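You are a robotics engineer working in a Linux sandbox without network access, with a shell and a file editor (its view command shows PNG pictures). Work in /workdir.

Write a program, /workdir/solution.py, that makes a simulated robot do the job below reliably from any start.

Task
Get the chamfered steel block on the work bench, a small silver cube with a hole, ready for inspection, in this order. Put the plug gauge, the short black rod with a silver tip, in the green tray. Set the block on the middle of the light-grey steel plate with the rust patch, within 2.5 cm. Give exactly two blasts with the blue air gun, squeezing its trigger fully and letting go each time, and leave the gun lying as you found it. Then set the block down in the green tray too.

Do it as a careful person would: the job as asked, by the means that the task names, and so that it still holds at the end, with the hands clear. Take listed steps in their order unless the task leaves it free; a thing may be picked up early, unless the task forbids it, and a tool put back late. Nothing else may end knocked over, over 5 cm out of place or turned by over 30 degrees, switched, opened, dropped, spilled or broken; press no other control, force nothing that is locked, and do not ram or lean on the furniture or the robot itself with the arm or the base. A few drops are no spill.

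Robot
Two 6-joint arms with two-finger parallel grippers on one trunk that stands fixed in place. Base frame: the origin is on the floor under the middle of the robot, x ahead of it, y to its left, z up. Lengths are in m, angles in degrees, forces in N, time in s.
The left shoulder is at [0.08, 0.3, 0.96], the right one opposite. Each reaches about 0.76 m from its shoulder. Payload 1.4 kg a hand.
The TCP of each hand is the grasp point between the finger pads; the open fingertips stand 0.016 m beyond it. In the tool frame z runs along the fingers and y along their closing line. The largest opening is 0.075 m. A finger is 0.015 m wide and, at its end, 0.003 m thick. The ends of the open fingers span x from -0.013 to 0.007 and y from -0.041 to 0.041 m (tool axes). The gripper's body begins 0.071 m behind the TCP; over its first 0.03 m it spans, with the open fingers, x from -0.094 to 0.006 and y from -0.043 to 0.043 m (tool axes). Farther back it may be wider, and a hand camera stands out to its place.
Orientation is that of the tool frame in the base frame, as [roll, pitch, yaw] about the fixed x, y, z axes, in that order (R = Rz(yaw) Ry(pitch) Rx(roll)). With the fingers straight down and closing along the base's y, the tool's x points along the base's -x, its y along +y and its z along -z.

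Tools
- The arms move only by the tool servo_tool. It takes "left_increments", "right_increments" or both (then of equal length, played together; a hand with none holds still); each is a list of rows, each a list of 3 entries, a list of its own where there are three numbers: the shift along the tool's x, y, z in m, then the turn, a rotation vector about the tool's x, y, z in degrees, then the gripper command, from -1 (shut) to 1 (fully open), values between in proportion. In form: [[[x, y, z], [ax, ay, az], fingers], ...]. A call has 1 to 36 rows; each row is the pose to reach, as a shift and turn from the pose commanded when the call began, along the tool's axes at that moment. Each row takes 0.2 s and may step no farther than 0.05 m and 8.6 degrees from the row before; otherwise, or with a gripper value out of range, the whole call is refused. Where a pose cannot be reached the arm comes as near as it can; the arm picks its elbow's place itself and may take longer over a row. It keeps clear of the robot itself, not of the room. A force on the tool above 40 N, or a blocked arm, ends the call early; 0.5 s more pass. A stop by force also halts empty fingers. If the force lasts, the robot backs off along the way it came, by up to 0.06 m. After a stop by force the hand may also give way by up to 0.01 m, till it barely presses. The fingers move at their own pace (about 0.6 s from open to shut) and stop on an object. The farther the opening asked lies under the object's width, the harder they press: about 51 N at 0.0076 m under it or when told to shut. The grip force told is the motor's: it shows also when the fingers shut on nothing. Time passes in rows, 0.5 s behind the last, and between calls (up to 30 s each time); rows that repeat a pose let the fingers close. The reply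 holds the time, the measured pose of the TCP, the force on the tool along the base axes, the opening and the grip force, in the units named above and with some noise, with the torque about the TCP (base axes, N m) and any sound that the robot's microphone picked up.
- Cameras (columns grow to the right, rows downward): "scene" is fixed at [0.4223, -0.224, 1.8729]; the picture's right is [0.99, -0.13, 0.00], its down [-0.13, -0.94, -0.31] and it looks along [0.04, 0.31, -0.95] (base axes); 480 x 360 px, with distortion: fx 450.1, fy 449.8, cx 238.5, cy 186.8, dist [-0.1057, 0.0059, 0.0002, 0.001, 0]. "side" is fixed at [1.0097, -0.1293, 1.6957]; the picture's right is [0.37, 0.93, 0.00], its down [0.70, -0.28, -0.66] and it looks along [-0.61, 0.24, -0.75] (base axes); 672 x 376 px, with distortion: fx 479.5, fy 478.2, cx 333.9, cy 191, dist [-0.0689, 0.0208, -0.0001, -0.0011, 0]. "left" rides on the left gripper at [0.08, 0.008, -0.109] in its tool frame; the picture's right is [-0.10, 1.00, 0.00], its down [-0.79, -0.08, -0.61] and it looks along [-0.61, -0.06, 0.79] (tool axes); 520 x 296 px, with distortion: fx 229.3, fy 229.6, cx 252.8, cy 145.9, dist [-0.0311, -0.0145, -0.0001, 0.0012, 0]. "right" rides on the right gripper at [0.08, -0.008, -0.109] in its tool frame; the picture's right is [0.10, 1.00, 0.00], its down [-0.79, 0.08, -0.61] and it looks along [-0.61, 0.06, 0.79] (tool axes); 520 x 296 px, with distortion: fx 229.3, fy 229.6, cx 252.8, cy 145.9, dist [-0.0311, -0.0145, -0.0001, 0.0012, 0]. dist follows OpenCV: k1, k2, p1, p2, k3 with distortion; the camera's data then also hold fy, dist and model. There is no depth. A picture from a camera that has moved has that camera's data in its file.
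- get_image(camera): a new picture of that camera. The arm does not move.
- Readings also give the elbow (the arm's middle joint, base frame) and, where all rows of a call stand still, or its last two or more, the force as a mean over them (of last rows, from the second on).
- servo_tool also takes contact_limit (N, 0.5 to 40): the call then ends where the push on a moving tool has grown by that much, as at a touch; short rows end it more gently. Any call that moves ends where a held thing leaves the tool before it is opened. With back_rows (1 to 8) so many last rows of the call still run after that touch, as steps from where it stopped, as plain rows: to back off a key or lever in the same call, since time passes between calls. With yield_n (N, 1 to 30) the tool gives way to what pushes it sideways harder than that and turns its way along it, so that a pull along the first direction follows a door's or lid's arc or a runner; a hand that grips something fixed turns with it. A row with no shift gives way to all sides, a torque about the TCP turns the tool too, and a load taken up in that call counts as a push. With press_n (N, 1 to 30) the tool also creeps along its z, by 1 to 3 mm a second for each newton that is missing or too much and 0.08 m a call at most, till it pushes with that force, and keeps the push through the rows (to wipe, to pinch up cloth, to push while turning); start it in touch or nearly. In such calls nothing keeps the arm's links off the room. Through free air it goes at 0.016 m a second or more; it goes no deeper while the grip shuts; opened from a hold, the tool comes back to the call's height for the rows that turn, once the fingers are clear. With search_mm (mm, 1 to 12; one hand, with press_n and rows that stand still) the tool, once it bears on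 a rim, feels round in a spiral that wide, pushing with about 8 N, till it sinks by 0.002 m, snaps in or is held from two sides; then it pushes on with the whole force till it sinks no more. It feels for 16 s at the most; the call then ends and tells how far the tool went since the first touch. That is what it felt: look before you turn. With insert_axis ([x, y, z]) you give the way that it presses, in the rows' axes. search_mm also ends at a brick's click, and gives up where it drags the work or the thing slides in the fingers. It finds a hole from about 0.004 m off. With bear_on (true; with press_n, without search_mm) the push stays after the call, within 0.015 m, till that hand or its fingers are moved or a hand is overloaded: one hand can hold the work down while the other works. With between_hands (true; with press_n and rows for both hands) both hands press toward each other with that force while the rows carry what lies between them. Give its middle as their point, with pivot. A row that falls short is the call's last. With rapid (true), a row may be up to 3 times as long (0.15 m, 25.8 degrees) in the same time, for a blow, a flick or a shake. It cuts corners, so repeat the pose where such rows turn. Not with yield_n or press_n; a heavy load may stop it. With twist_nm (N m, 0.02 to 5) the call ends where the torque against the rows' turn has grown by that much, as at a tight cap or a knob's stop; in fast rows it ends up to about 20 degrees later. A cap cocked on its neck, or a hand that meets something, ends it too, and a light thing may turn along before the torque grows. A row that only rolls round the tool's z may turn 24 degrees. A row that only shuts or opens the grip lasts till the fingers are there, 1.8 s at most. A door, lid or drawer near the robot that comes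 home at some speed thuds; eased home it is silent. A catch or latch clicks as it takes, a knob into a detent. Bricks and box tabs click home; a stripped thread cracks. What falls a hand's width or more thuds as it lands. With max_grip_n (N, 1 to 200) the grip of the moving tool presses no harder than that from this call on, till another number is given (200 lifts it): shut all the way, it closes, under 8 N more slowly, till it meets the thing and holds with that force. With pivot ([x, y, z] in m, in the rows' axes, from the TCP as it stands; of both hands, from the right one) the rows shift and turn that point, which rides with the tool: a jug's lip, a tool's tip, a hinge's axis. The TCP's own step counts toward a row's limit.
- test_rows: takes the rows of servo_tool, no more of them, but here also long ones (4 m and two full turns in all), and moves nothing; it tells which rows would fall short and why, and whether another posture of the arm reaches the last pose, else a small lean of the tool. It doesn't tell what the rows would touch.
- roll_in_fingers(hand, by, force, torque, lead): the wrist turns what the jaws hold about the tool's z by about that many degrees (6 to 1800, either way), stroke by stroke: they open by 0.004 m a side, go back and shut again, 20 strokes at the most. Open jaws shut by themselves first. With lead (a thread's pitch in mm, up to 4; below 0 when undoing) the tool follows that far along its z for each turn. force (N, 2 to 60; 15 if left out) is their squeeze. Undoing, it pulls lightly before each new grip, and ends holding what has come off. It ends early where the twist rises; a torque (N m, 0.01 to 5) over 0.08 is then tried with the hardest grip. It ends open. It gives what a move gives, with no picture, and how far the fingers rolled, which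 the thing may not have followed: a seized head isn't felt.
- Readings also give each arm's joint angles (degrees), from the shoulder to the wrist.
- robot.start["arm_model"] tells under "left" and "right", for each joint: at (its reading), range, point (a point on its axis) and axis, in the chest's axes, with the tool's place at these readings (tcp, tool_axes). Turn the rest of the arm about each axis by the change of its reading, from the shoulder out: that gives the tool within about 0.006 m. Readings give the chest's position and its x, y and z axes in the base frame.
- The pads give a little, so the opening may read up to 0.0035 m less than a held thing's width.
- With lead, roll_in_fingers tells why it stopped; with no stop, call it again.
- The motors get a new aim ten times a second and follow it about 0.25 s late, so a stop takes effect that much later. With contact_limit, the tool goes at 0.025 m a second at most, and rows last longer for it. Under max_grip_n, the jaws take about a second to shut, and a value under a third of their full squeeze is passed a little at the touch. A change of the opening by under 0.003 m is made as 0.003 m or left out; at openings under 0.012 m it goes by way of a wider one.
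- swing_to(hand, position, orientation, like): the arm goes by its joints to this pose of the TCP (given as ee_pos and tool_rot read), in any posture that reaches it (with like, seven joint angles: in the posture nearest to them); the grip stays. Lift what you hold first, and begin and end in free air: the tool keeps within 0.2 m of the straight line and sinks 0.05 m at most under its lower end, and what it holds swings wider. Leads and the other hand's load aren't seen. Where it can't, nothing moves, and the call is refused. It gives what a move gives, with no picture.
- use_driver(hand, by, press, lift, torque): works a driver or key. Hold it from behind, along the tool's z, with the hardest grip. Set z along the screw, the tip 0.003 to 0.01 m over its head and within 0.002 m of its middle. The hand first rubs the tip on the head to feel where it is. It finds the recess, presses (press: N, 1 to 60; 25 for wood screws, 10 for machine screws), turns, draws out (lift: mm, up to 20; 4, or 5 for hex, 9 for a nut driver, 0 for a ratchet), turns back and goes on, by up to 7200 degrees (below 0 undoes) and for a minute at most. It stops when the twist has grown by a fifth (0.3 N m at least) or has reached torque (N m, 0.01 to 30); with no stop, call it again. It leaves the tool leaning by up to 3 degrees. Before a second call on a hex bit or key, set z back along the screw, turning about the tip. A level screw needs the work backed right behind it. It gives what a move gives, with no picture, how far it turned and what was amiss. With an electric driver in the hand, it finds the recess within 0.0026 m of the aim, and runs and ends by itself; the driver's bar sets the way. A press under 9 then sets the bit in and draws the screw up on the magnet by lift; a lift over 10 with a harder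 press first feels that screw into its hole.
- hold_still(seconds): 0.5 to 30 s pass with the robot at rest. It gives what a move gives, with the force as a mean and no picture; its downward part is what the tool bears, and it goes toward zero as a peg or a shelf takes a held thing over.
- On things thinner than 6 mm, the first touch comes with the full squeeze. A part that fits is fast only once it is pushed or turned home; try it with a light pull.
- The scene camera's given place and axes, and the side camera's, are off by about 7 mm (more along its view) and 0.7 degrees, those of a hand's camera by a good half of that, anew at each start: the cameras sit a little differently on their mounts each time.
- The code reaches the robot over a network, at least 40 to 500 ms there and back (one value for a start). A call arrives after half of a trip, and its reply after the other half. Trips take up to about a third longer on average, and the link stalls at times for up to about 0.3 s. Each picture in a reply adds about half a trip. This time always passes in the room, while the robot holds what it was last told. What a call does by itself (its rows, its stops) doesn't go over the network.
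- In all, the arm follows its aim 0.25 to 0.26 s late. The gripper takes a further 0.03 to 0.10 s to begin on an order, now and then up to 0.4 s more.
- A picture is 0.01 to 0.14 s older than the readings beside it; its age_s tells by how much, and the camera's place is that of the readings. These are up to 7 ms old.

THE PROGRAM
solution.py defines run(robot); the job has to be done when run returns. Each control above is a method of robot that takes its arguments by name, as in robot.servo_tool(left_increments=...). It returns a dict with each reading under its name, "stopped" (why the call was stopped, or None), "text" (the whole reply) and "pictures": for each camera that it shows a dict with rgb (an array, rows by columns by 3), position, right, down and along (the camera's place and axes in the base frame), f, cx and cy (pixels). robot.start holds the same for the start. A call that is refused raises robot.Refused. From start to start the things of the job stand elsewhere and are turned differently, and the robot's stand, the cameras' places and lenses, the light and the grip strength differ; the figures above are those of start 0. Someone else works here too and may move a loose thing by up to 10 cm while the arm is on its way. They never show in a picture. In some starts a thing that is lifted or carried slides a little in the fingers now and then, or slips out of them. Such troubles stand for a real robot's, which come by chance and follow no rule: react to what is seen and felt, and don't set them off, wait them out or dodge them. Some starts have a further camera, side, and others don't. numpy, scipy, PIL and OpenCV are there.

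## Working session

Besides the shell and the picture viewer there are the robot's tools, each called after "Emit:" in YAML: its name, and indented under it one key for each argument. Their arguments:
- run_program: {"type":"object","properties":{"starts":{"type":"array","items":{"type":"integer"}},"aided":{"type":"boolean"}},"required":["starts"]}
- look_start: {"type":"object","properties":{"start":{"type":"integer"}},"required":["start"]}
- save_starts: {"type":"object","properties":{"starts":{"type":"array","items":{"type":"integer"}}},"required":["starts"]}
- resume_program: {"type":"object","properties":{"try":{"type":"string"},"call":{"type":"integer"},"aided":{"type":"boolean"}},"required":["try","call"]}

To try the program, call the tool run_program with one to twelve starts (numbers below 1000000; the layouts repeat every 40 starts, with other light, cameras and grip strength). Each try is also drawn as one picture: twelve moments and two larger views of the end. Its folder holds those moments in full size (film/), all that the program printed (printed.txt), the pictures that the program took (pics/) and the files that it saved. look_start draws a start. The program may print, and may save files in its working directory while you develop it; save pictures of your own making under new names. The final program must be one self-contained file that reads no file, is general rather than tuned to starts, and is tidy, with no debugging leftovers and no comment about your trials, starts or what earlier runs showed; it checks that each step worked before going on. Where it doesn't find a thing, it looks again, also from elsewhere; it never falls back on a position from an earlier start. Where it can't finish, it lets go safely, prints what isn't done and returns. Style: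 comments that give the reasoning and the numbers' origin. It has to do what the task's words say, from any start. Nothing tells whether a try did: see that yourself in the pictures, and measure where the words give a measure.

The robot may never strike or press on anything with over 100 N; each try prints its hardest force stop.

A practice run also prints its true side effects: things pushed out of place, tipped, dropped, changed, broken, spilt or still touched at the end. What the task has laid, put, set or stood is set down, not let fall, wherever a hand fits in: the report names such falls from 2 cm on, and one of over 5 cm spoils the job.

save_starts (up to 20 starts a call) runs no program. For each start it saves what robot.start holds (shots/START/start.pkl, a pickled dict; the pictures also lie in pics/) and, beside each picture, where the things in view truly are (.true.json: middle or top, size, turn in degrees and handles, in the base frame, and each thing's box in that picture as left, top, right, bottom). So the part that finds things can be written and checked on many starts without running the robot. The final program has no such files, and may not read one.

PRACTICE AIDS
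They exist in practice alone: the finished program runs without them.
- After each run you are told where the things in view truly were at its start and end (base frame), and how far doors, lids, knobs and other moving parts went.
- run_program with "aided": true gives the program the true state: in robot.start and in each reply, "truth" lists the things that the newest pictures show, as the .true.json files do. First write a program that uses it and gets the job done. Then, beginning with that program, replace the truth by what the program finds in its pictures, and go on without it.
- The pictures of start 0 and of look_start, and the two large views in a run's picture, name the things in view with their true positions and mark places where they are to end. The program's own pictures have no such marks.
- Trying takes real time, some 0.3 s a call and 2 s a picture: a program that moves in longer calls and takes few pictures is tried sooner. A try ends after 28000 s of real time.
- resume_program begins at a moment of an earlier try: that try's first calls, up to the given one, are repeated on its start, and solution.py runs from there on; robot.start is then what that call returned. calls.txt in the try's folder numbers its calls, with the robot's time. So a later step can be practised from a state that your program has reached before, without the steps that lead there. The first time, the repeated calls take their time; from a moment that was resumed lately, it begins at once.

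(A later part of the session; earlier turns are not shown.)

```bash
cd /workdir; ls; ls src dev; wc -l src/*.py; cat src/p0_head.py src/p1_things.py src/p2_see.py
```

```text
dev
pics
runs
shots
solution.py
src
start0
dev:
a.txt
avg.py
b.txt
build.py
common.py
e.py
exp1.py
exp2.py
exp3.py
exp4.py
exp_lib.py
f1.py
f2.py
f3.py
f4.py
fing.pkl
kin.py
lib0.py
mont.py
o.png
o2.png
r1.py
r2.py
r3.py
reach.py
reg.py
sheet.py
sheet0.png
sheet12.png
sheet24.png
sheet36.png
src.py
survey.py
survey.txt
t_find.py
t_plan.py
t_reg.py
tab.py
z.py

src:
p0_head.py
p1_things.py
p2_see.py
p3_arm.py
p4_hand.py
p5_plan.py
   62 src/p0_head.py
  107 src/p1_things.py
  182 src/p2_see.py
  109 src/p3_arm.py
  247 src/p4_hand.py
  156 src/p5_plan.py
  863 total
"""Get the steel block ready for inspection.

Order of work: plug gauge into the tray, block onto the plate, two blasts of the air gun,
block into the tray.

The fixed scene camera serves as the map: every thing is found in it by its outline. The arms'
readings are off by several degrees, so each hand finds out where it truly is by matching the
bench's grain in its own camera with that map. All planning is done in the map's frame.
Lengths are in m and angles in radians, unless a name or a comment says otherwise.
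"""
import copy
import re
from dataclasses import dataclass

import cv2
import numpy as np
from scipy.spatial.transform import Rotation

MM = 0.001
DEG = np.pi / 180
UP = np.array([0.0, 0.0, 1.0])

# Height of the bench top. It only fixes the plane of the map: the hands measure their own height
# above the real surface with their cameras.
BENCH = 0.900


class Unfinished(Exception):
    """The job can't be carried on; the message says why."""


def turn(axis, angle):
    """Rotation matrices about the x (0), y (1) or z (2) axis, for one angle or an array of them."""
    angle = np.asarray(angle, float)
    i, j = (axis + 1) % 3, (axis + 2) % 3
    matrix = np.zeros(angle.shape + (3, 3))
    matrix[..., axis, axis] = 1
    matrix[..., i, i] = matrix[..., j, j] = np.cos(angle)
    matrix[..., j, i] = np.sin(angle)
    matrix[..., i, j] = -np.sin(angle)
    return matrix


def wrap(angle, period=2 * np.pi):
    return (angle + period / 2) % period - period / 2


def rotation_vector(matrix):
    return Rotation.from_matrix(matrix).as_rotvec()


def grid(*axes):
    """All combinations of the axes' values, one to a row."""
    return np.stack(np.meshgrid(*axes, indexing="ij"), -1).reshape(-1, len(axes))


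def span(half, step):
    """Evenly spaced values from -half to half, with 0 among them."""
    count = int(round(half / step))
    return np.arange(-count, count + 1) * step


# ---------------------------------------------------------------------------------------------
# The things of the job, as sets of convex solids
# ---------------------------------------------------------------------------------------------

@dataclass
class Part:
    """A convex solid; `look` names the colour that sets it off from its surroundings."""
    corners: np.ndarray   # its plan, anticlockwise
    top: float
    vertices: np.ndarray
    look: str


def prism(corners_mm, bottom_mm, top_mm, look=None):
    """The vertices are the top corners, then the bottom ones."""
    vertices = np.array([(x, y, z) for z in (top_mm, bottom_mm) for x, y in corners_mm]) * MM
    return Part(np.array(corners_mm) * MM, top_mm * MM, vertices, look)


def rod(x0, x1, radius, axis_height, look):
    ring = np.arange(8) * np.pi / 4
    vertices = np.array([(x, radius * np.cos(a), axis_height + radius * np.sin(a)) for x in (x0, x1) for a in ring])
    return Part(np.array(box(x0, x1, -radius, radius)) * MM, (axis_height + radius) * MM, vertices * MM, look)


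def box(x0, x1, y0, y1):
    return [(x0, y0), (x1, y0), (x1, y1), (x0, y1)]


@dataclass(eq=False)
class Kind:
    name: str
    parts: list       # what a camera sees of it
    solids: list      # what a hand must keep clear of
    height: float     # level of the outline that is seen from above
    symmetry: float   # it looks the same after this turn
    colour: str       # colour of its middle, if that tells it from other things
    least: float      # outline score below which it counts as not found


# Sizes in mm, measured in rectified camera pictures.
_BLOCK = [prism(box(-21, 21, -21, 21), 0, 36, "any")]
_HOLE = prism([(7 * np.cos(a), 7 * np.sin(a)) for a in np.arange(8) * np.pi / 4], 36, 36, "dark")
BLOCK = Kind("block", _BLOCK + [_HOLE], _BLOCK, 0.036, np.pi / 2, None, 0.5)

GAUGE = Kind("plug gauge", [rod(-45, 15, 8.5, 9, "dark"), rod(15, 45, 6, 9, "light")],
             [prism(box(-45, 45, -9, 9), 0, 18)], 0.010, 2 * np.pi, None, 0.5)

_PLATE = [prism(box(-70, 70, -50, 50), 0, 16, "any")]
PLATE = Kind("plate", _PLATE, _PLATE, 0.016, np.pi, "rust", 0.4)
PLATE_TOP = BENCH + 0.016

TRAY = Kind("tray", [prism(box(-130, 130, -100, 100), 0, 28, "green")],
            [prism(box(*wall), 0, 28) for wall in [(-130, 130, 94, 100), (-130, 130, -100, -94),
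                                                   (124, 130, -100, 100), (-130, -124, -100, 100)]],
            0.028, np.pi, "green", 0.4)
TRAY_FLOOR = BENCH + 0.002
TRAY_INSIDE = np.array([0.120, 0.090])

# The gun lies on its side. Its origin is the trigger's hinge, with the nozzle along -x.
_GUN = [prism([(-21, -25), (48, -26), (25, -3), (-22, -2)], 3, 19, "blue"),      # barrel
        prism([(48, -27), (111, 4), (101, 26), (25, -3)], 3, 19, "blue"),        # handle
        prism([(4, -2), (64, 33), (60, 39), (25, 19), (-1, 1)], 4, 16, "blue")]  # trigger
GUN = Kind("air gun", _GUN,
           [prism(part.corners / MM, 0, 22) for part in _GUN]
           + [prism(box(-128, -21, -16, -6), 0, 15),                             # nozzle
              prism([(108, 10), (150, 22), (146, 38), (104, 26)], 0, 17)],       # hose coupling
           0.017, 2 * np.pi, None, 0.5)


@dataclass
class Thing:
    """A kind of thing at a place: `at` is the middle of its underside."""
    kind: Kind
    at: np.ndarray
    yaw: float
    score: float = 0.0

    def to_map(self, points):
        return self.at + np.asarray(points, float) @ turn(2, self.yaw).T

    def to_own(self, points):
        return (np.asarray(points, float) - self.at) @ turn(2, self.yaw)

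    @property
    def top(self):
        return self.at[2] + max(part.top for part in self.kind.solids)

    def distance(self, points):
        """Distance of points from its solids (negative inside; a little short near corners)."""
        own = self.to_own(points)
        nearest = np.inf
        for part in self.kind.solids:
            side = np.roll(part.corners, -1, 0) - part.corners
            normals = side[:, ::-1] * [1, -1] / np.linalg.norm(side, axis=1)[:, None]
            beside = (own[..., :2] @ normals.T - (part.corners * normals).sum(1)).max(-1)
            above = own[..., 2] - part.top
            outside = np.hypot(np.maximum(beside, 0), np.maximum(above, 0))
            nearest = np.minimum(nearest, outside + np.minimum(np.maximum(beside, above), 0))
        return nearest


def gap(first, second):
    """Level distance between two things' middles."""
    return float(np.linalg.norm((first.at - second.at)[:2]))


# ---------------------------------------------------------------------------------------------
# Seeing
# ---------------------------------------------------------------------------------------------

def pick_pixels(image, pixels):
    """Bilinear values of an image at an array of (column, row); 0 outside it."""
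    flat = pixels.reshape(-1, pixels.shape[-2], 2).astype(np.float32)
    return cv2.remap(image, flat, None, cv2.INTER_LINEAR).reshape(pixels.shape[:-1] + image.shape[2:])


def colour_maps(rgb, blur):
    """Ratios of the channels, so that neither exposure nor a colour cast moves an edge."""
    red, green, blue = np.moveaxis(np.log(cv2.GaussianBlur(rgb.astype(np.float32), (0, 0), blur) + 12), 2, 0)
    light = (red + green + blue) / 3
    return {"light": light, "dark": -light, "blue": blue - red,
            "green": green - (red + blue) / 2, "rust": red - green}


def edge_fields(rgb, blur=0.8):
    """For each look, a field of vectors that point into it and reach length 1 at a clear edge.

    Bare steel may be brighter or darker than the bench. Its field, "any", holds the gradient
    with its angle doubled, which is the same for both.
    """
    slope = {look: cv2.Sobel(image, cv2.CV_32F, 1, 0) / 8 + 1j * cv2.Sobel(image, cv2.CV_32F, 0, 1) / 8
             for look, image in colour_maps(rgb, blur).items()}
    # Slopes per pixel of 0.04 in brightness and 0.02 in colour stand out from grain and noise.
    fields = {look: g / np.hypot(abs(g), 0.04 if look in ("light", "dark") else 0.02) for look, g in slope.items()}
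    light, blue = slope["light"], 2 * slope["blue"]
    fields["any"] = (light ** 2 + blue ** 2) / (abs(light) ** 2 + abs(blue) ** 2 + 0.04 ** 2)
    return {look: np.dstack([f.real, f.imag]).astype(np.float32) for look, f in fields.items()}


def field_direction(look, inward):
    """What the field of this look shows at an edge with these inward normals (complex numbers)."""
    inward = inward / np.maximum(abs(inward), 1e-9)
    direction = inward ** 2 if look == "any" else inward
    return np.stack([direction.real, direction.imag], -1)


class View:
    """A picture with its camera: `axes` has the columns right, down and along."""

    def __init__(self, picture):
        self.rgb = picture["rgb"]
        self.position = np.array(picture["position"], float)
        self.axes = Rotation.from_matrix(
            np.array([picture["right"], picture["down"], picture["along"]]).T).as_matrix()
        self.lens = np.array([[picture["f"], 0, picture["cx"]],
                              [0, picture.get("fy", picture["f"]), picture["cy"]], [0, 0, 1]])
        self.distortion = np.array(picture.get("dist", np.zeros(5)), float)
        self.grey = np.log(self.rgb.astype(np.float32).mean(2) + 10)
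        self.fields = edge_fields(self.rgb)
        self.clear = np.ones(self.rgb.shape[:2], np.uint8)  # 0 where the hand's own fingers are

    def placed(self, position, axes):
        view = copy.copy(self)
        view.position, view.axes = position, axes
        return view

    def project(self, points):
        local = (points - self.position) @ self.axes
        depth = np.maximum(local[..., 2], 1e-3)
        x, y = np.clip(local[..., 0] / depth, -4, 4), np.clip(local[..., 1] / depth, -4, 4)
        k1, k2, p1, p2, k3 = self.distortion
        r2 = np.minimum(x * x + y * y, 2.2)  # the polynomial folds back outside the picture
        radial = 1 + r2 * (k1 + r2 * (k2 + r2 * k3))
        bent = np.stack([x * radial + 2 * p1 * x * y + p2 * (r2 + 2 * x * x),
                         y * radial + p1 * (r2 + 2 * y * y) + 2 * p2 * x * y], -1)
        return bent * np.diag(self.lens)[:2] + self.lens[:2, 2]

    def rays(self):
        """The direction of every pixel, in the camera's own axes."""
        rows, columns = self.rgb.shape[:2]
        pixels = grid(np.arange(rows), np.arange(columns))[:, None, ::-1].astype(np.float32)
        flat = cv2.undistortPoints(pixels, self.lens, self.distortion).reshape(rows, columns, 2)
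        return np.dstack([flat, np.ones((rows, columns))])

    def cover(self, mask, points, margin):
        """Clear in a mask the outline of a convex solid, with a margin in pixels."""
        if ((points - self.position) @ self.axes[:, 2]).max() > 0:
            hull = cv2.convexHull(np.round(self.project(points)).astype(np.int32))
            cv2.fillConvexPoly(mask, hull, 0)
            cv2.polylines(mask, [hull], True, 0, 2 * margin + 1)


def outline(view, thing):
    """The edges of a thing that this view should show.

    For each part: its look, points along the edges, and the field's direction expected there.
    """
    edges = []
    for part in thing.kind.parts:
        vertices = thing.to_map(part.vertices)
        pixels = view.project(vertices).astype(np.float32)
        ring = cv2.convexHull(pixels, returnPoints=False).ravel()
        sides = list(zip(ring, np.roll(ring, -1)))
        if part.look == "any":  # steel shows the whole rim of its top face, too
            count = len(part.corners)
            sides += [(i, (i + 1) % count) for i in range(count)
                      if (i, (i + 1) % count) not in sides and ((i + 1) % count, i) not in sides]
        points, inward = [], []
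        for i, j in sides:
            along = complex(*(pixels[j] - pixels[i]))
            count = int(np.clip(abs(along) / 2, 1, 16))
            share = (np.arange(count)[:, None] + 0.5) / count
            points.append(vertices[i] + share * (vertices[j] - vertices[i]))
            inward += [1j * along] * count
        edges.append((part.look, np.vstack(points), field_direction(part.look, np.array(inward))))
    return edges


def outline_scores(view, thing, shifts):
    """How well the picture bears out the outline (1 at best) for each level shift of the thing."""
    shifts = np.column_stack([shifts, np.zeros(len(shifts))])
    total, weight = 0.0, 0.0
    for look, points, direction in outline(view, thing):
        pixels = view.project(points + shifts[:, None])
        seen = pick_pixels(view.clear, pixels)
        agreement = ((pick_pixels(view.fields[look], pixels) * direction).sum(-1) * seen).sum(1)
        # Up to a third of an outline may be hidden without loss. The root gives a small part,
        # such as the block's hole, more say than its length alone would.
        part_weight = np.sqrt(len(points))
        total += part_weight * agreement / np.maximum(seen.sum(1), len(points) * 2 / 3)
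        weight += part_weight
    return total / weight


def best_fit(view, thing, reach, step, turns):
    """The best pose on a grid round the thing's present one."""
    shifts = grid(span(reach, step), span(reach, step))
    fits = []
    for yaw in thing.yaw + np.asarray(turns):
        scores = outline_scores(view, Thing(thing.kind, thing.at, yaw), shifts)
        best = scores.argmax()
        fits.append(Thing(thing.kind, thing.at + [*shifts[best], 0], yaw, float(scores[best])))
    return max(fits, key=lambda fit: fit.score)


def refine(view, thing):
    rough = best_fit(view, thing, 0.009, 0.0015, span(6 * DEG, 2 * DEG))
    return best_fit(view, rough, 0.002, 0.0005, span(2 * DEG, 0.5 * DEG))


# The searched area is what the arms can reach, with room for half a tray round it.
SEARCH_CELL = 0.0025
SEARCH_X = np.arange(0.25, 1.00, SEARCH_CELL)
SEARCH_Y = np.arange(-0.60, 0.60, SEARCH_CELL)


def likely_places(view, kind, count=6):
    """Poses worth a closer look: the view is laid flat and the outline slid over it at each turn."""
    plane = grid(SEARCH_X, SEARCH_Y, [BENCH + kind.height]).reshape(len(SEARCH_X), len(SEARCH_Y), 3)
    flat = pick_pixels(view.rgb, view.project(plane))
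    fields = {look: cv2.split(field) for look, field in edge_fields(flat, 1.0).items()}
    half = int(max(np.linalg.norm(part.corners, axis=1).max() for part in kind.parts) / SEARCH_CELL) + 2
    best = np.full(plane.shape[:2], -1.0)
    best_yaw = np.zeros_like(best)
    # One step of the turn moves the far end of the outline by less than two cells.
    for yaw in np.linspace(0, kind.symmetry, int(kind.symmetry * half / 1.8), endpoint=False):
        score = 0
        for part in kind.parts:
            corners = (part.corners @ turn(2, yaw)[:2, :2].T / SEARCH_CELL + half)[:, ::-1]
            kernel = np.zeros((2 * half + 1, 2 * half + 1, 2), np.float32)
            for start, end in zip(corners, np.roll(corners, -1, 0)):
                direction = field_direction(part.look, np.array(-1j * complex(*(end - start))))
                cv2.line(kernel, np.round(start).astype(int), np.round(end).astype(int), direction.tolist())
            kernel /= np.linalg.norm(kernel, axis=2).sum() * len(kind.parts)
            for field, weights in zip(fields[part.look], cv2.split(kernel)):
                score = score + cv2.filter2D(field, -1, weights, borderType=cv2.BORDER_CONSTANT)
        best_yaw[score > best] = yaw
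        best = np.maximum(best, score)
    if kind.colour:
        # Rust and green paint lie about 0.15 above the bench's level in their maps.
        tint = colour_maps(flat, 1.0)[kind.colour]
        tinted = np.clip((tint - np.median(tint[flat.any(2)])) / 0.15, 0, 1)
        best *= np.minimum(3 * cv2.GaussianBlur(tinted, (0, 0), half / 4), 1)
    peaks = np.argwhere(best == cv2.dilate(best, np.ones((11, 11))))
    peaks = sorted(peaks, key=lambda peak: -best[tuple(peak)])[:1 if kind.colour else count]
    return [Thing(kind, np.array([SEARCH_X[i], SEARCH_Y[j], BENCH]), best_yaw[i, j]) for i, j in peaks]
```

```bash
cd /workdir; cat src/p3_arm.py src/p4_hand.py
```

```text
# ---------------------------------------------------------------------------------------------
# The arm's geometry
# ---------------------------------------------------------------------------------------------

@dataclass
class Pose:
    """A place with its axes as columns, or an array of many."""
    at: np.ndarray
    axes: np.ndarray

    def __getitem__(self, index):
        return Pose(self.at[index], self.axes[index])

    def to_map(self, points):
        return self.at[..., None, :] + np.asarray(points, float) @ np.swapaxes(self.axes, -1, -2)

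    def shifted(self, shift):
        return Pose(self.at + shift, self.axes)

    def backed(self, distance):
        """Drawn back along the fingers."""
        return self.shifted(-distance * self.axes[..., 2])

    def towards(self, other, share):
        turned = Rotation.from_rotvec(share * rotation_vector(other.axes @ self.axes.T)).as_matrix()
        return Pose(self.at + share * (other.at - self.at), turned @ self.axes)

    def angle_to(self, other):
        return float(np.linalg.norm(rotation_vector(other.axes @ self.axes.T)))


def tool_axes(heading, tilt, roll=0.0):
    """Fingers tilted from straight down towards a heading; without roll they close level."""
    return turn(2, heading) @ turn(1, np.pi - np.asarray(tilt)) @ turn(2, roll)


class Linkage:
    """Closed-form kinematics, with the sizes taken from the robot's arm model.

    A turntable carries three links in an upright plane, and then a wrist that yaws and rolls.
    The six joints are counted so that all are 0 with the arm stretched straight up.
    """

    def __init__(self, start, side):
        model = start["arm_model"][side]
        points = np.array(model["point"]) + start["chest position"]
        turntable, shoulder, _, elbow, pitch, on_yaw_axis, on_roll_axis = points
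        roll_axis = np.array(model["axis"][6])
        wrist = on_roll_axis + roll_axis * (roll_axis @ (on_yaw_axis - on_roll_axis))
        links = np.diff([shoulder, elbow, pitch, wrist], axis=0)
        self.lengths = np.linalg.norm(links, axis=1)
        self.base = np.array([*turntable[:2], shoulder[2]])
        self.shoulder_offset = np.linalg.norm(shoulder - self.base)
        self.tool = np.array(model["tool_axes"]) @ (np.array(model["tcp"]) + start["chest position"] - wrist)
        # The forearm is cranked, so the elbow is straight at a reading above zero.
        crank = model["at"][3] * DEG - np.arccos(links[0] @ links[1] / (self.lengths[0] * self.lengths[1]))
        ranges = np.delete(np.array(model["range"]), 2, axis=0) * DEG
        self.ranges = ranges + np.array([0, 0, -crank, crank, -np.pi / 2, 0])[:, None]

    def forward(self, joints):
        leans = np.cumsum(joints[1:4])
        table = turn(2, joints[0])
        wrist = self.base + table @ [self.shoulder_offset + self.lengths @ np.sin(leans), 0,
                                     self.lengths @ np.cos(leans)]
        axes = table @ turn(1, leans[-1]) @ turn(0, joints[4]) @ turn(2, joints[5])
        return Pose(wrist + axes @ self.tool, axes)

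    def inverse(self, pose, least_bend=0.0):
        """The joints, and how much reach is to spare with the elbow bent by `least_bend`.

        A pose beyond that reach is drawn in level, keeping its height and its axes.
        """
        wrist = pose.at - pose.axes @ self.tool - self.base
        heading = np.arctan2(wrist[..., 1], wrist[..., 0])
        local = turn(2, -heading) @ pose.axes
        lean = np.arctan2(local[..., 0, 2], local[..., 2, 2]) % (2 * np.pi)
        yaw = -np.arcsin(local[..., 1, 2])
        roll = np.arctan2(local[..., 1, 0], local[..., 1, 1])
        upper, fore, short = self.lengths
        out = np.hypot(wrist[..., 0], wrist[..., 1]) - self.shoulder_offset - short * np.sin(lean)
        up = wrist[..., 2] - short * np.cos(lean)
        longest = upper ** 2 + fore ** 2 + 2 * upper * fore * np.cos(least_bend)
        spare = np.sqrt(np.maximum(longest - up ** 2, 0)) - out
        out = out + np.minimum(spare, 0)
        bend = np.arccos(np.clip((out ** 2 + up ** 2 - upper ** 2 - fore ** 2) / (2 * upper * fore), -1, 1))
        shoulder = np.arctan2(out, up) - np.arctan2(fore * np.sin(bend), upper + fore * np.cos(bend))
        return np.stack([heading, shoulder, bend, lean - shoulder - bend, yaw, roll], -1), spare

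    def reachable(self, pose):
        """The nearest pose that the arm's controller takes without complaint."""
        joints, _ = self.inverse(pose, least_bend=10 * DEG)
        return self.forward(np.clip(joints, self.ranges[:, 0] + DEG, self.ranges[:, 1] - DEG))


# The gripper in its tool frame. A finger's back lies this far behind its pad, from root to tip.
OPEN = 0.075
FINGER_Z = np.array([-66, -52, -46, -38, -30, -22, -15, -8, 0, 7, 14]) * MM
FINGER_BACK = np.array([23, 23, 20.2, 16.8, 13.5, 10.1, 7.1, 5.3, 4.0, 2.7, 1.5]) * MM
FINGER_FRONT = 0.007  # x of the face that is turned to the hand camera
FINGER_END = 0.016


def finger_corners(opening, side):
    """Points whose hull is one finger; it widens away from the camera towards its root."""
    return np.array([(x, side * (opening / 2 + y), z)
                     for z, back, far in [(FINGER_END, 0.002, -0.008), (-0.052, 0.023, -0.04), (-0.071, 0.023, -0.05)]
                     for x in (FINGER_FRONT, far) for y in (0, back)])


# ---------------------------------------------------------------------------------------------
# A hand that knows where it is
# ---------------------------------------------------------------------------------------------

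def grain(grey, usable, fine):
    """The fine pattern of a picture with light and shade taken out, at even contrast."""
    usable = usable.astype(np.float32)

    def blurred(image, width):
        return (cv2.GaussianBlur(image * usable, (0, 0), width)
                / np.maximum(cv2.GaussianBlur(usable, (0, 0), width), 1e-3))

    pattern = blurred(grey, fine) - blurred(grey, 7)
    return pattern / np.sqrt(blurred(pattern ** 2, 10) + 1e-4) * usable


def match_grain(view, rays, scene, things, reach, half):
    """Spots of the bench top, the pixels at which a hand's view shows them, and how surely.

    The scene picture is redrawn as the hand should see it. Patches of that, `half` pixels to
    each side, are then sought in the real view up to `reach` pixels away.
    """
    directions = rays @ view.axes.T
    per_drop = 1 / np.maximum(-directions[..., 2], 1e-3)
    ground = view.position + directions * (per_drop * (view.position[2] - BENCH))[..., None]
    bare, bare_in_scene = view.clear.copy(), scene.clear.copy()
    for thing in things:
        if thing.kind is TRAY:  # its stained floor serves as well as the bench
            inside = (abs(thing.to_own(ground)[..., :2]) < TRAY_INSIDE).all(-1)
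            ground -= directions * (inside * per_drop * (TRAY_FLOOR - BENCH))[..., None]
        for part in thing.kind.solids:
            view.cover(bare, thing.to_map(part.vertices), 3)
            scene.cover(bare_in_scene, thing.to_map(part.vertices), 2)
    in_scene = scene.project(ground)
    near = np.linalg.norm(ground - view.position, axis=2) < 0.8
    usable = near & (bare > 0) & (pick_pixels(bare_in_scene, in_scene) > 0)
    seen = cv2.copyMakeBorder(grain(view.grey, usable, 1.5), *[reach] * 4, cv2.BORDER_CONSTANT)
    drawn = grain(pick_pixels(scene.grey, in_scene), usable, 1.0)
    rows, columns = usable.shape
    matches = []
    for row, column in grid(np.arange(half, rows - half, 10), np.arange(half, columns - half, 10)):
        patch = np.s_[row - half:row + half + 1, column - half:column + half + 1]
        if not usable[row, column] or usable[patch].mean() < 0.8:
            continue
        area = seen[row - half:row + half + 1 + 2 * reach, column - half:column + half + 1 + 2 * reach]
        likeness = cv2.matchTemplate(area, drawn[patch], cv2.TM_CCOEFF_NORMED)
        _, best, _, (i, j) = cv2.minMaxLoc(likeness)
        if best > 0.4 and 0 < i < 2 * reach and 0 < j < 2 * reach:
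            # A parabola through the peak and its neighbours gives fractions of a pixel.
            before, after = likeness[[j, j - 1], [i - 1, i]], likeness[[j, j + 1], [i + 1, i]]
            fraction = (before - after) / (2 * (before - 2 * best + after) - 1e-9)
            matches.append([*ground[row, column], *(fraction + [column + i - reach, row + j - reach]), best])
    matches = np.reshape(matches, (-1, 6))
    return matches[:, :3], matches[:, 3:5], matches[:, 5]


class Hand:
    """One arm with its gripper and camera. It is given poses in the map's frame.

    The readings' error is kept as six joint offsets and a shift of the map, in a Kalman filter
    that each picture of the hand camera updates.
    """

    # At first: joints good to 2.5 degrees, and the map to the scene camera's 7 mm and 0.7 degrees
    # at 1 m. From one picture to the next, posture and load change the error by a tenth of that.
    FIRST_DOUBT = np.array([2.5 * DEG] * 6 + [0.014] * 3)
    DRIFT = FIRST_DOUBT / 10
    MOUNT_SHIFTS = grid(*[span(0.010, 0.001)] * 3)

    def __init__(self, robot, side):
        self.robot, self.side = robot, side
        self.linkage = Linkage(robot.start, side)
        self.errors = np.zeros(9)
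        self.doubt = np.diag(self.FIRST_DOUBT ** 2)
        self.fingers = 1.0
        self.take(robot.start)
        self.aim, self.aim_is_guess = self.read, False
        camera = View(robot.start["pictures"][side])
        self.rays = camera.rays()
        self.mount = Pose(self.read.axes.T @ (camera.position - self.read.at), self.read.axes.T @ camera.axes)
        self.mount_votes = np.zeros(len(self.MOUNT_SHIFTS))
        self.mount_shift = np.zeros(3)

    # Readings

    def take(self, reply):
        self.read = Pose(np.array(reply[f"{self.side}_ee_pos"], float),
                         Rotation.from_euler("xyz", reply[f"{self.side}_tool_rot"], degrees=True).as_matrix())
        self.opening = reply[f"{self.side}_opening"]
        self.reply = reply

    def in_map(self, read, errors):
        return self.linkage.forward(self.linkage.inverse(read)[0] + errors[:6]).shifted(errors[6:])

    def as_read(self, pose):
        joints, _ = self.linkage.inverse(pose.shifted(-self.errors[6:]))
        return self.linkage.forward(joints - self.errors[:6])

    @property
    def pose(self):
        return self.in_map(self.read, self.errors)

    # Looking

    def look(self, scene, things):
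        """Take a picture and learn from it. Returns the view, placed in the map, and whether
        the bench was recognised in it."""
        self.take(self.robot.hold_still(seconds=0.6))
        return self.learn(View(self.robot.get_image(camera=self.side)["pictures"][self.side]), scene, things)

    def learn(self, view, scene, things):
        axes = view.axes @ self.mount.axes.T
        read = Pose(view.position - axes @ self.mount.at, axes)
        if self.opening > OPEN - 0.003:
            self.find_fingers(view.placed(self.mount.at, self.mount.axes))
        on_tool = view.placed(self.mount.at + self.mount_shift, self.mount.axes)
        for side in (-1, 1):
            on_tool.cover(view.clear, finger_corners(self.opening, side), 3)
        on_tool.cover(view.clear, grid([0.006, -0.094], [-0.043, 0.043], [-0.1, -0.06]), 3)

        def placed(errors):
            pose = self.in_map(read, errors)
            return view.placed(pose.to_map([on_tool.position])[0], pose.axes @ on_tool.axes)

        known = self.find_self(placed, scene, things)
        return placed(self.errors), known

    def find_fingers(self, view):
        """The camera sits some millimetres off its given place; the open fingers' backs show it."""
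        z = np.linspace(-0.058, 0.014, 37)
        for side in (-1, 1):
            back = side * (self.opening / 2 + np.interp(z, FINGER_Z, FINGER_BACK))
            points = np.column_stack([np.full_like(z, FINGER_FRONT), back, z])
            along = np.gradient(view.project(points) @ [1, 1j])
            direction = field_direction("dark", -side * 1j * along)
            field = pick_pixels(view.fields["dark"], view.project(points - self.MOUNT_SHIFTS[:, None]))
            self.mount_votes += (field * direction).sum(-1).mean(-1)
        self.mount_shift = self.MOUNT_SHIFTS[self.mount_votes.argmax()]

    def find_self(self, placed, scene, things):
        """Fit the errors to ever closer matches of the bench's grain."""
        prior = np.linalg.inv(self.doubt + np.diag(self.DRIFT ** 2))
        errors = self.errors
        # 36 pixels cover 6 degrees and a centimetre. Once the errors are known, a third will do.
        lost = np.allclose(errors, 0)
        for reach, half, spread in [(36 if lost else 14, 20, 3.0), (8, 16, 1.0), (4, 14, 0.7), (3, 14, 0.7)]:
            spots, pixels, likeness = match_grain(placed(errors), self.rays, scene, things, reach, half)
            if len(spots) < 10:
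                return False
            miss = pixels - placed(errors).project(spots)
            if reach > 8:  # a wide search gives many false matches: start from the largest flock
                apart = np.linalg.norm(miss - miss[:, None], axis=2)
                miss = miss - miss[(apart < 5).sum(1).argmax()]
            for _ in range(8):
                expected = placed(errors).project(spots)
                slope = np.stack([placed(errors + step).project(spots) - expected
                                  for step in 1e-5 * np.eye(9)], -1) / 1e-5
                # Patches overlap and share their faults, so each counts as good to 2 pixels only.
                weight = (likeness / 2) ** 2 / (1 + (miss ** 2).sum(1) / spread ** 2)
                information = prior + np.einsum("n,nij,nik->jk", weight, slope, slope)
                pull = np.einsum("n,nij,ni->j", weight, slope, pixels - expected) + prior @ (self.errors - errors)
                errors = errors + np.linalg.solve(information, pull)
                miss = pixels - placed(errors).project(spots)
        self.count = (np.linalg.norm(miss, axis=1) < 1.5).sum()
        # Chance alone brings up to about 40 patches into line.
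        if self.count < 50:
            return False
        self.errors, self.doubt = errors, np.linalg.inv(information)
        return True

    # Moving

    def drive(self, aims, **options):
        """Command these poses, one to a row. Returns why the robot stopped early, if it did."""
        while aims:
            rows = [[(self.aim.axes.T @ (aim.at - self.aim.at)).tolist(),
                     (rotation_vector(self.aim.axes.T @ aim.axes) / DEG).tolist(), self.fingers]
                    for aim in aims[:36]]
            self.take(self.robot.servo_tool(**{f"{self.side}_increments": rows}, **options))
            if self.reply["stopped"]:
                self.aim, self.aim_is_guess = self.read, True
                return self.reply["stopped"]
            # A row that falls short is a call's last; the rest are sent again from there.
            short = re.search(r"out of reach.*?row (\d+)", self.reply["text"])
            done = int(short[1]) if short else len(rows)
            self.aim, aims = aims[done - 1], aims[done:]
        return None

    def steer(self, aims, **options):
        """Like drive, but the poses are kept within reach and cut into rows of legal length."""
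        rows = [self.aim]
        for aim in map(self.linkage.reachable, aims):
            last = rows[-1]
            count = int(max(np.linalg.norm(aim.at - last.at) / 0.045, aim.angle_to(last) / (8 * DEG))) + 1
            rows += [last.towards(aim, piece / count) for piece in range(1, count + 1)]
        return self.drive(rows[1:], **options)

    def move(self, *poses, speed=0.15):
        """Go through these poses on straight lines.

        The soft arm rests some way off its command. That lead is kept up, so that it is the
        hand which arrives at the pose, not the command.
        """
        lead_at, lead_axes = self.aim.at - self.read.at, self.read.axes.T @ self.aim.axes
        aims, last = [], self.pose
        for pose in poses:
            # Rows of 0.2 s, turning by 6 degrees at the most.
            count = int(max(np.linalg.norm(pose.at - last.at) / (0.2 * speed), last.angle_to(pose) / (6 * DEG))) + 1
            for piece in range(1, count + 1):
                read = self.as_read(last.towards(pose, piece / count))
                aims.append(Pose(read.at + lead_at, read.axes @ lead_axes))
            last = pose
        return self.steer(aims)

    def settle(self, pose, within=0.003, tries=4):
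        """Take up what friction and load have left over."""
        for _ in range(tries):
            if np.linalg.norm(self.pose.at - pose.at) < within and self.pose.angle_to(pose) < 1.5 * DEG:
                break
            stopped = self.move(pose, speed=0.05)
            if stopped:
                return stopped
        return None

    def set_fingers(self, opening):
        self.fingers = 2 * opening / OPEN - 1
        self.drive([self.aim])
        self.take(self.robot.hold_still(seconds=0.5))

    def posture(self, heading, radius, height, tilt):
        """A pose with the whole arm in one upright plane."""
        at = self.linkage.base + radius * np.array([np.cos(heading), np.sin(heading), 0])
        return Pose(np.array([at[0], at[1], height]), tool_axes(heading, tilt))

    def bearing(self, at):
        return np.arctan2(at[..., 1] - self.linkage.base[1], at[..., 0] - self.linkage.base[0])

    def park(self, swing=20 * DEG):
        """Up over the tallest things, and back beside the trunk, out of the scene camera's way."""
        parked = self.posture(swing if self.side == "left" else -swing, 0.30, 1.05, 15 * DEG)
        here = self.pose
        if np.linalg.norm(here.at - parked.at) > 0.04:
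            self.move(here.shifted(UP * max(0.0, 0.99 - here.at[2])), parked)
        if self.aim_is_guess:  # folded up like this, the arm rests within 3 mm of its command
            self.aim, self.aim_is_guess = self.read, False
```

```bash
cd /workdir; cat src/p5_plan.py; cat dev/build.py dev/t_plan.py dev/t_find.py dev/common.py dev/src.py
```

```text
# ---------------------------------------------------------------------------------------------
# Choosing poses
# ---------------------------------------------------------------------------------------------

APPROACH = 0.085  # a hand comes in along its fingers from this far; from there it sees what it is after
TILTS = np.array([30, 35, 40, 44, 48, 52, 55, 58]) * DEG

_Z = np.array([16, 4, -10, -25, -40, -55, -70]) * MM
FINGER_POINTS = np.array([(x, side * (OPEN / 2 + y), z)
                          for z, back, far in zip(_Z, np.interp(_Z, FINGER_Z, FINGER_BACK),
                                                  np.interp(_Z, [-0.071, FINGER_END], [-0.05, -0.013]))
                          for side in (-1, 1) for x in (FINGER_FRONT, far) for y in (0, back)])
BODY_POINTS = grid(np.linspace(-0.094, 0.006, 5), np.linspace(-0.043, 0.043, 5), [-0.071, -0.1, -0.13])
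# The hand camera is a 22 mm cube behind its lens. Under a tilted hand it hangs lowest of all.
CAMERA_POINTS = grid(span(0.011, 0.011), span(0.011, 0.011), [-0.022, -0.011, 0])


def clearance(hand, poses, things, level):
    """How near the open hand comes to the bench or to a thing, when it works at this level.

    The fingertips are meant to come close to what lies no higher than that.
    """
    body = poses.to_map(np.vstack([BODY_POINTS, hand.mount.to_map(CAMERA_POINTS)]))
    fingers = poses.to_map(FINGER_POINTS)
    nearest = body[..., 2].min(-1) - BENCH
    for thing in things:
        nearest = np.minimum(nearest, thing.distance(body).min(-1))
        if thing.top > level + MM:
            nearest = np.minimum(nearest, thing.distance(fingers).min(-1))
    return nearest


def want(value, ample):
    """0 where a value is ample, rising to 1 as it runs out."""
    return (1 - np.minimum(value, ample) / ample) ** 2


def pose_costs(hand, poses, things, level):
    """Costs for being short of reach or of room; infinite for poses that can't be taken."""
    joints, spare = hand.linkage.inverse(poses.shifted(-hand.errors[6:]), 13 * DEG + max(hand.errors[2], 0))
    read, ranges = joints - hand.errors[:6], hand.linkage.ranges
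    able = (spare > 0) & ((read > ranges[:, 0] + 6 * DEG) & (read < ranges[:, 1] - 6 * DEG)).all(-1)
    room = np.zeros(len(spare))
    room[able] = np.minimum(*[clearance(hand, poses[able].backed(back), things, level) for back in (0, 0.025)])
    # The hand gets to within about 4 mm of a pose.
    return np.where(able & (room > 0.005), want(spare, 0.025) + 4 * want(room, 0.02), np.inf)


def tip_drop(tilt):
    """How far the fingertips' lowest corner lies under the TCP."""
    return FINGER_END * np.cos(tilt) + FINGER_FRONT * np.sin(tilt)


def ahead(heading):
    return np.stack([np.cos(heading), np.sin(heading), np.zeros_like(heading)], -1)


def grasp_poses(at, heading, tilt, short, height):
    """The TCP lies `short` before a thing's middle and `height` above its underside."""
    offset = UP * np.asarray(height)[..., None] - ahead(heading) * np.asarray(short)[..., None]
    return Pose(at + offset, tool_axes(heading, tilt + 0 * heading))


def grasps(thing):
    """Ways to take the block or the gauge: heading, tilt, short and height, and their costs.

    Either one turns into line with the closing fingers, so these may come a little askew.
    """
    if thing.kind is BLOCK:
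        side, askew, tilt, short, height = grid(np.arange(4) * np.pi / 2, span(16 * DEG, 8 * DEG), TILTS,
                                                [0.004, 0.009, 0.014], [0.026, 0.030, 0.034]).T
        costs = (askew / (14 * DEG)) ** 2 + ((short - 0.004) / 0.009) ** 2 + ((height - 0.026) / 0.008) ** 2
    else:
        side, askew, tilt = grid([0, np.pi], span(24 * DEG, 6 * DEG), TILTS).T
        # The fingertips go down to 1 mm over the surface, round the handle near the rod's middle.
        short, height = 0.005 + 0.012 * np.cos(side), tip_drop(tilt) + MM
        costs = (askew / (18 * DEG)) ** 2
    return np.column_stack([thing.yaw + side + askew, tilt, short, height]), costs + ((tilt - TILTS[0]) / 0.4) ** 2


def places(hand, kind, target, things):
    """Spots and headings at which a thing may be set down on the plate or in the tray, with costs."""
    if target.kind is PLATE:
        spots = grid(span(0.008, 0.004), span(0.008, 0.004), [PLATE_TOP - BENCH])
        costs = (np.linalg.norm(spots[:, :2], axis=1) / 0.007) ** 2
    else:
        spots = grid(span(0.09, 0.015), span(0.06, 0.015), [TRAY_FLOOR - BENCH])
        costs = np.zeros(len(spots))
    index, swing = grid(np.arange(len(spots)), span(40 * DEG, 10 * DEG)).T
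    spots, costs = target.to_map(spots)[index.astype(int)], costs[index.astype(int)]
    headings = hand.bearing(spots) + swing
    rim = Pose(spots, turn(2, headings)).to_map(kind.solids[0].vertices * [1, 1, 0] + 0.005 * UP)
    rim = np.concatenate([rim, (rim + np.roll(rim, 1, 1)) / 2], 1)
    room = np.min([thing.distance(rim).min(-1) for thing in things if thing.kind is not PLATE], axis=0)
    costs = np.where(room > 0.012, costs + 2 * want(room, 0.035) + 0.3 * swing ** 2, np.inf)
    return spots, headings, costs


@dataclass
class Plan:
    cost: float
    hand: Hand
    grasp: Pose
    spot: np.ndarray   # where the middle of the thing's underside is to go
    swing: float       # by how much the hand turns it on the way


def plan_transfer(hands, thing, target, things, keep_free=None):
    """The best way to take a thing to the target, well away from the spot `keep_free`, or None.

    The hand keeps its tilt on the way, so that the thing lands as flat as it lay.
    """
    others = [other for other in things if other.kind is not thing.kind]
    plans = []
    for hand in hands:
        ways, costs = grasps(thing)
        poses = grasp_poses(thing.at, *ways.T)
        costs = costs + pose_costs(hand, poses, others, thing.at[2])
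        spots, headings, spot_costs = places(hand, thing.kind, target, others)
        if keep_free is not None:
            spot_costs = spot_costs + 30 * want(np.linalg.norm(spots - keep_free, axis=1), 0.10)
        if target.kind is PLATE:
            # The hand on the tray's side has to take it up again, so leave it square to that hand.
            tray = next(other for other in others if other.kind is TRAY)
            next_hand = min(hands, key=lambda other: np.linalg.norm(other.linkage.base - tray.at))
            spot_costs = spot_costs + wrap(headings - next_hand.bearing(spots), np.pi / 2) ** 2 * 3
        for tilt in TILTS:
            best = np.where(ways[:, 1] == tilt, costs, np.inf).argmin()
            if ways[best, 1] != tilt or costs[best] >= min([plan.cost for plan in plans], default=np.inf):
                continue
            totals = costs[best] + spot_costs + pose_costs(
                hand, grasp_poses(spots, headings, *ways[best, 1:]), others, spots[0, 2])
            place = totals.argmin()
            if np.isfinite(totals[place]):
                plans.append(Plan(totals[place], hand, poses[best], spots[place], headings[place] - ways[best, 0]))
    return min(plans, key=lambda plan: plan.cost, default=None)


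def plan_squeeze(hands, gun, things):
    """The hand and pose for pinching trigger and handle of the gun where it lies, or None.

    The handle's back runs at 23 degrees to the barrel. The fingers close square to it, near the
    trigger's end, where that has the most leverage.
    """
    pinch = gun.to_map(turn(2, 23 * DEG) @ [0.055, -0.0155, 0])
    askew, tilt = grid(np.array([-12, -6, 0, 6]) * DEG, TILTS).T
    poses = grasp_poses(pinch, gun.yaw + 23 * DEG + askew, tilt, 0.004, tip_drop(tilt) + 0.003)
    others = [other for other in things if other is not gun]
    choices = []
    for hand in hands:
        costs = pose_costs(hand, poses, others, BENCH) + (askew / (10 * DEG)) ** 2 + ((tilt - TILTS[0]) / 0.4) ** 2
        costs += 4 * want(clearance(hand, poses, [gun], gun.top), 0.02)
        choices += [(cost, hand, poses[index]) for index, cost in enumerate(costs) if np.isfinite(cost)]
    return min(choices, key=lambda choice: choice[0])[1:] if choices else None


import sys
from src import source
open('/workdir/solution.py','w').write(source(sys.argv[2] if len(sys.argv)>2 else 'p4')+open(sys.argv[1]).read() if len(sys.argv)>1 else source())
import sys,time
from src import source
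exec(source('p5'))
from common import load
N={'plug gauge':(GAUGE,180),'chamfered steel block':(BLOCK,0),'steel plate':(PLATE,90),'green tray':(TRAY,0),'air blow gun':(GUN,0)}
class Rb: pass
def truth(T):
    return {k:Thing(k,np.array([*T[n]['centre'][:2],PLATE_TOP if k is GAUGE else BENCH]),(T[n]['yaw']+dy)*DEG) for n,(k,dy) in N.items()}
def tilt(p): return np.arccos(-p.axes[2,2])/DEG
def head(p): return np.arctan2(p.axes[1,2],p.axes[0,2])
if __name__=='__main__':
  for s in range(int(sys.argv[1]),int(sys.argv[2])):
    d,T=load(s); rb=Rb(); rb.start=d; H=[Hand(rb,x) for x in('left','right')]; W=truth(T); t0=time.time()
    o=f'{s:2d} r={min(np.linalg.norm((W[BLOCK].at-h.linkage.base)[:2]) for h in H):.3f}'
    for k,t in ((GAUGE,TRAY),(BLOCK,PLATE),(GUN,None),(BLOCK,TRAY)):
        if k is GUN:
            q=plan_squeeze(H,W[GUN],list(W.values())); o+=' | gun '+(f'{q[0].side[0]} t{tilt(q[1]):.0f} {wrap(head(q[1])-W[GUN].yaw)/DEG:3.0f} c{clearance(q[0],q[1],list(W.values()),1)*1000:3.0f}' if q else 'NONE'); continue
        kf=None
        if k is GAUGE:
            hh=min(H,key=lambda h:np.linalg.norm(h.linkage.base-W[TRAY].at))
            q=plan_transfer(H,Thing(BLOCK,W[PLATE].at+UP*.016,hh.bearing(W[PLATE].at)),W[TRAY],[W[x] for x in (PLATE,TRAY,GUN)]); kf=q and q.spot
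        p=plan_transfer(H,W[k],W[t],list(W.values()),kf)
        if p is None:
            o+=' | NONE                  '; W[k]=Thing(k,W[t].at+UP*.016,.8); continue
        o+=f' | {p.hand.side[0]} t{tilt(p.grasp):.0f} a{wrap(head(p.grasp)-W[k].yaw,np.pi/2)/DEG:3.0f} h{(p.grasp.at[2]-W[k].at[2])*1000:.0f} cost {p.cost:.1f} {(W[t].to_own(p.spot)[:2]*1000).round()}'
        W[k]=Thing(k,p.spot,head(p.grasp)+p.swing)
    print(o,round(time.time()-t0,1),flush=True)
import sys,time
exec(''.join(open(f'/workdir/src/{n}.py').read() for n in ['p0_head','p1_things','p2_see']))
from common import load
N={'plug gauge':(GAUGE,180),'chamfered steel block':(BLOCK,0),'steel plate':(PLATE,90),'green tray':(TRAY,0),'air blow gun':(GUN,0)}
cam=sys.argv[1]
for s in range(int(sys.argv[2]),int(sys.argv[3])):
    d,T=load(s); v=View(d['pictures'][cam]); o=f'{s:2d}'; t0=time.time(); E=[]
    for n,(k,dy) in N.items():
        C=likely_places(v,k)
        for c in C:
            if k is GAUGE and np.hypot(*(c.at[:2]-T['steel plate']['centre'][:2]))<.06: c.at[2]=PLATE_TOP
        F=sorted([refine(v,c) for c in C],key=lambda f:-f.score); f=F[0]
        E.append(((f.at[:2]-T[n]['centre'][:2])*1000,np.degrees(wrap(f.yaw-(T[n]['yaw']+dy)*DEG,k.symmetry)),f.score,next((g.score for g in F if gap(g,f)>.03),0)))
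    m=np.median([e[0] for e in E],0)
    for e in E: o+=f' |{e[0][0]-m[0]:4.0f}{e[0][1]-m[1]:4.0f}{e[1]:4.0f} {e[2]:.2f} {e[3]:.2f}'
    print(o,m.round(0),round(time.time()-t0,1),flush=True)
import pickle, json, numpy as np, cv2
from PIL import Image
def load(s):
    d=pickle.load(open(f'/workdir/shots/{s}/start.pkl','rb'))
    T={}
    for c in d['pictures']:
        for t in json.load(open(f'/workdir/shots/{s}/pics/000_{c}.true.json'))['things']:
            if 'top' in t: continue
            T[t['name']]=t
    return d,T
def project(p,X):
    X=np.asarray(X,float)
    R=np.array([p['right'],p['down'],p['along']])
    c=(X-np.asarray(p['position']))@R.T
    x=c[...,0]/c[...,2]; y=c[...,1]/c[...,2]
    k1,k2,p1,p2,k3=p['dist']
    r2=x*x+y*y
    g=1+k1*r2+k2*r2*r2+k3*r2**3
    xd=x*g+2*p1*x*y+p2*(r2+2*x*x); yd=y*g+p1*(r2+2*y*y)+2*p2*x*y
    return np.stack([p['f']*xd+p['cx'],p['fy']*yd+p['cy']],-1)
def ortho(p,c,half,res,z):
    n=int(2*half/res)
    u=(np.arange(n)-n/2+.5)*res
    X=np.stack([c[0]-u[:,None]+0*u[None],c[1]-u[None]+0*u[:,None],np.full((n,n),z)],-1)
    uv=project(p,X).astype(np.float32)
    return cv2.remap(p['rgb'],uv[...,0],uv[...,1],cv2.INTER_CUBIC)
import glob
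def source(upto='p9'):
    return ''.join(open(f).read() for f in sorted(glob.glob('/workdir/src/p*.py')) if f.split('/')[-1][:2]<=upto)
```

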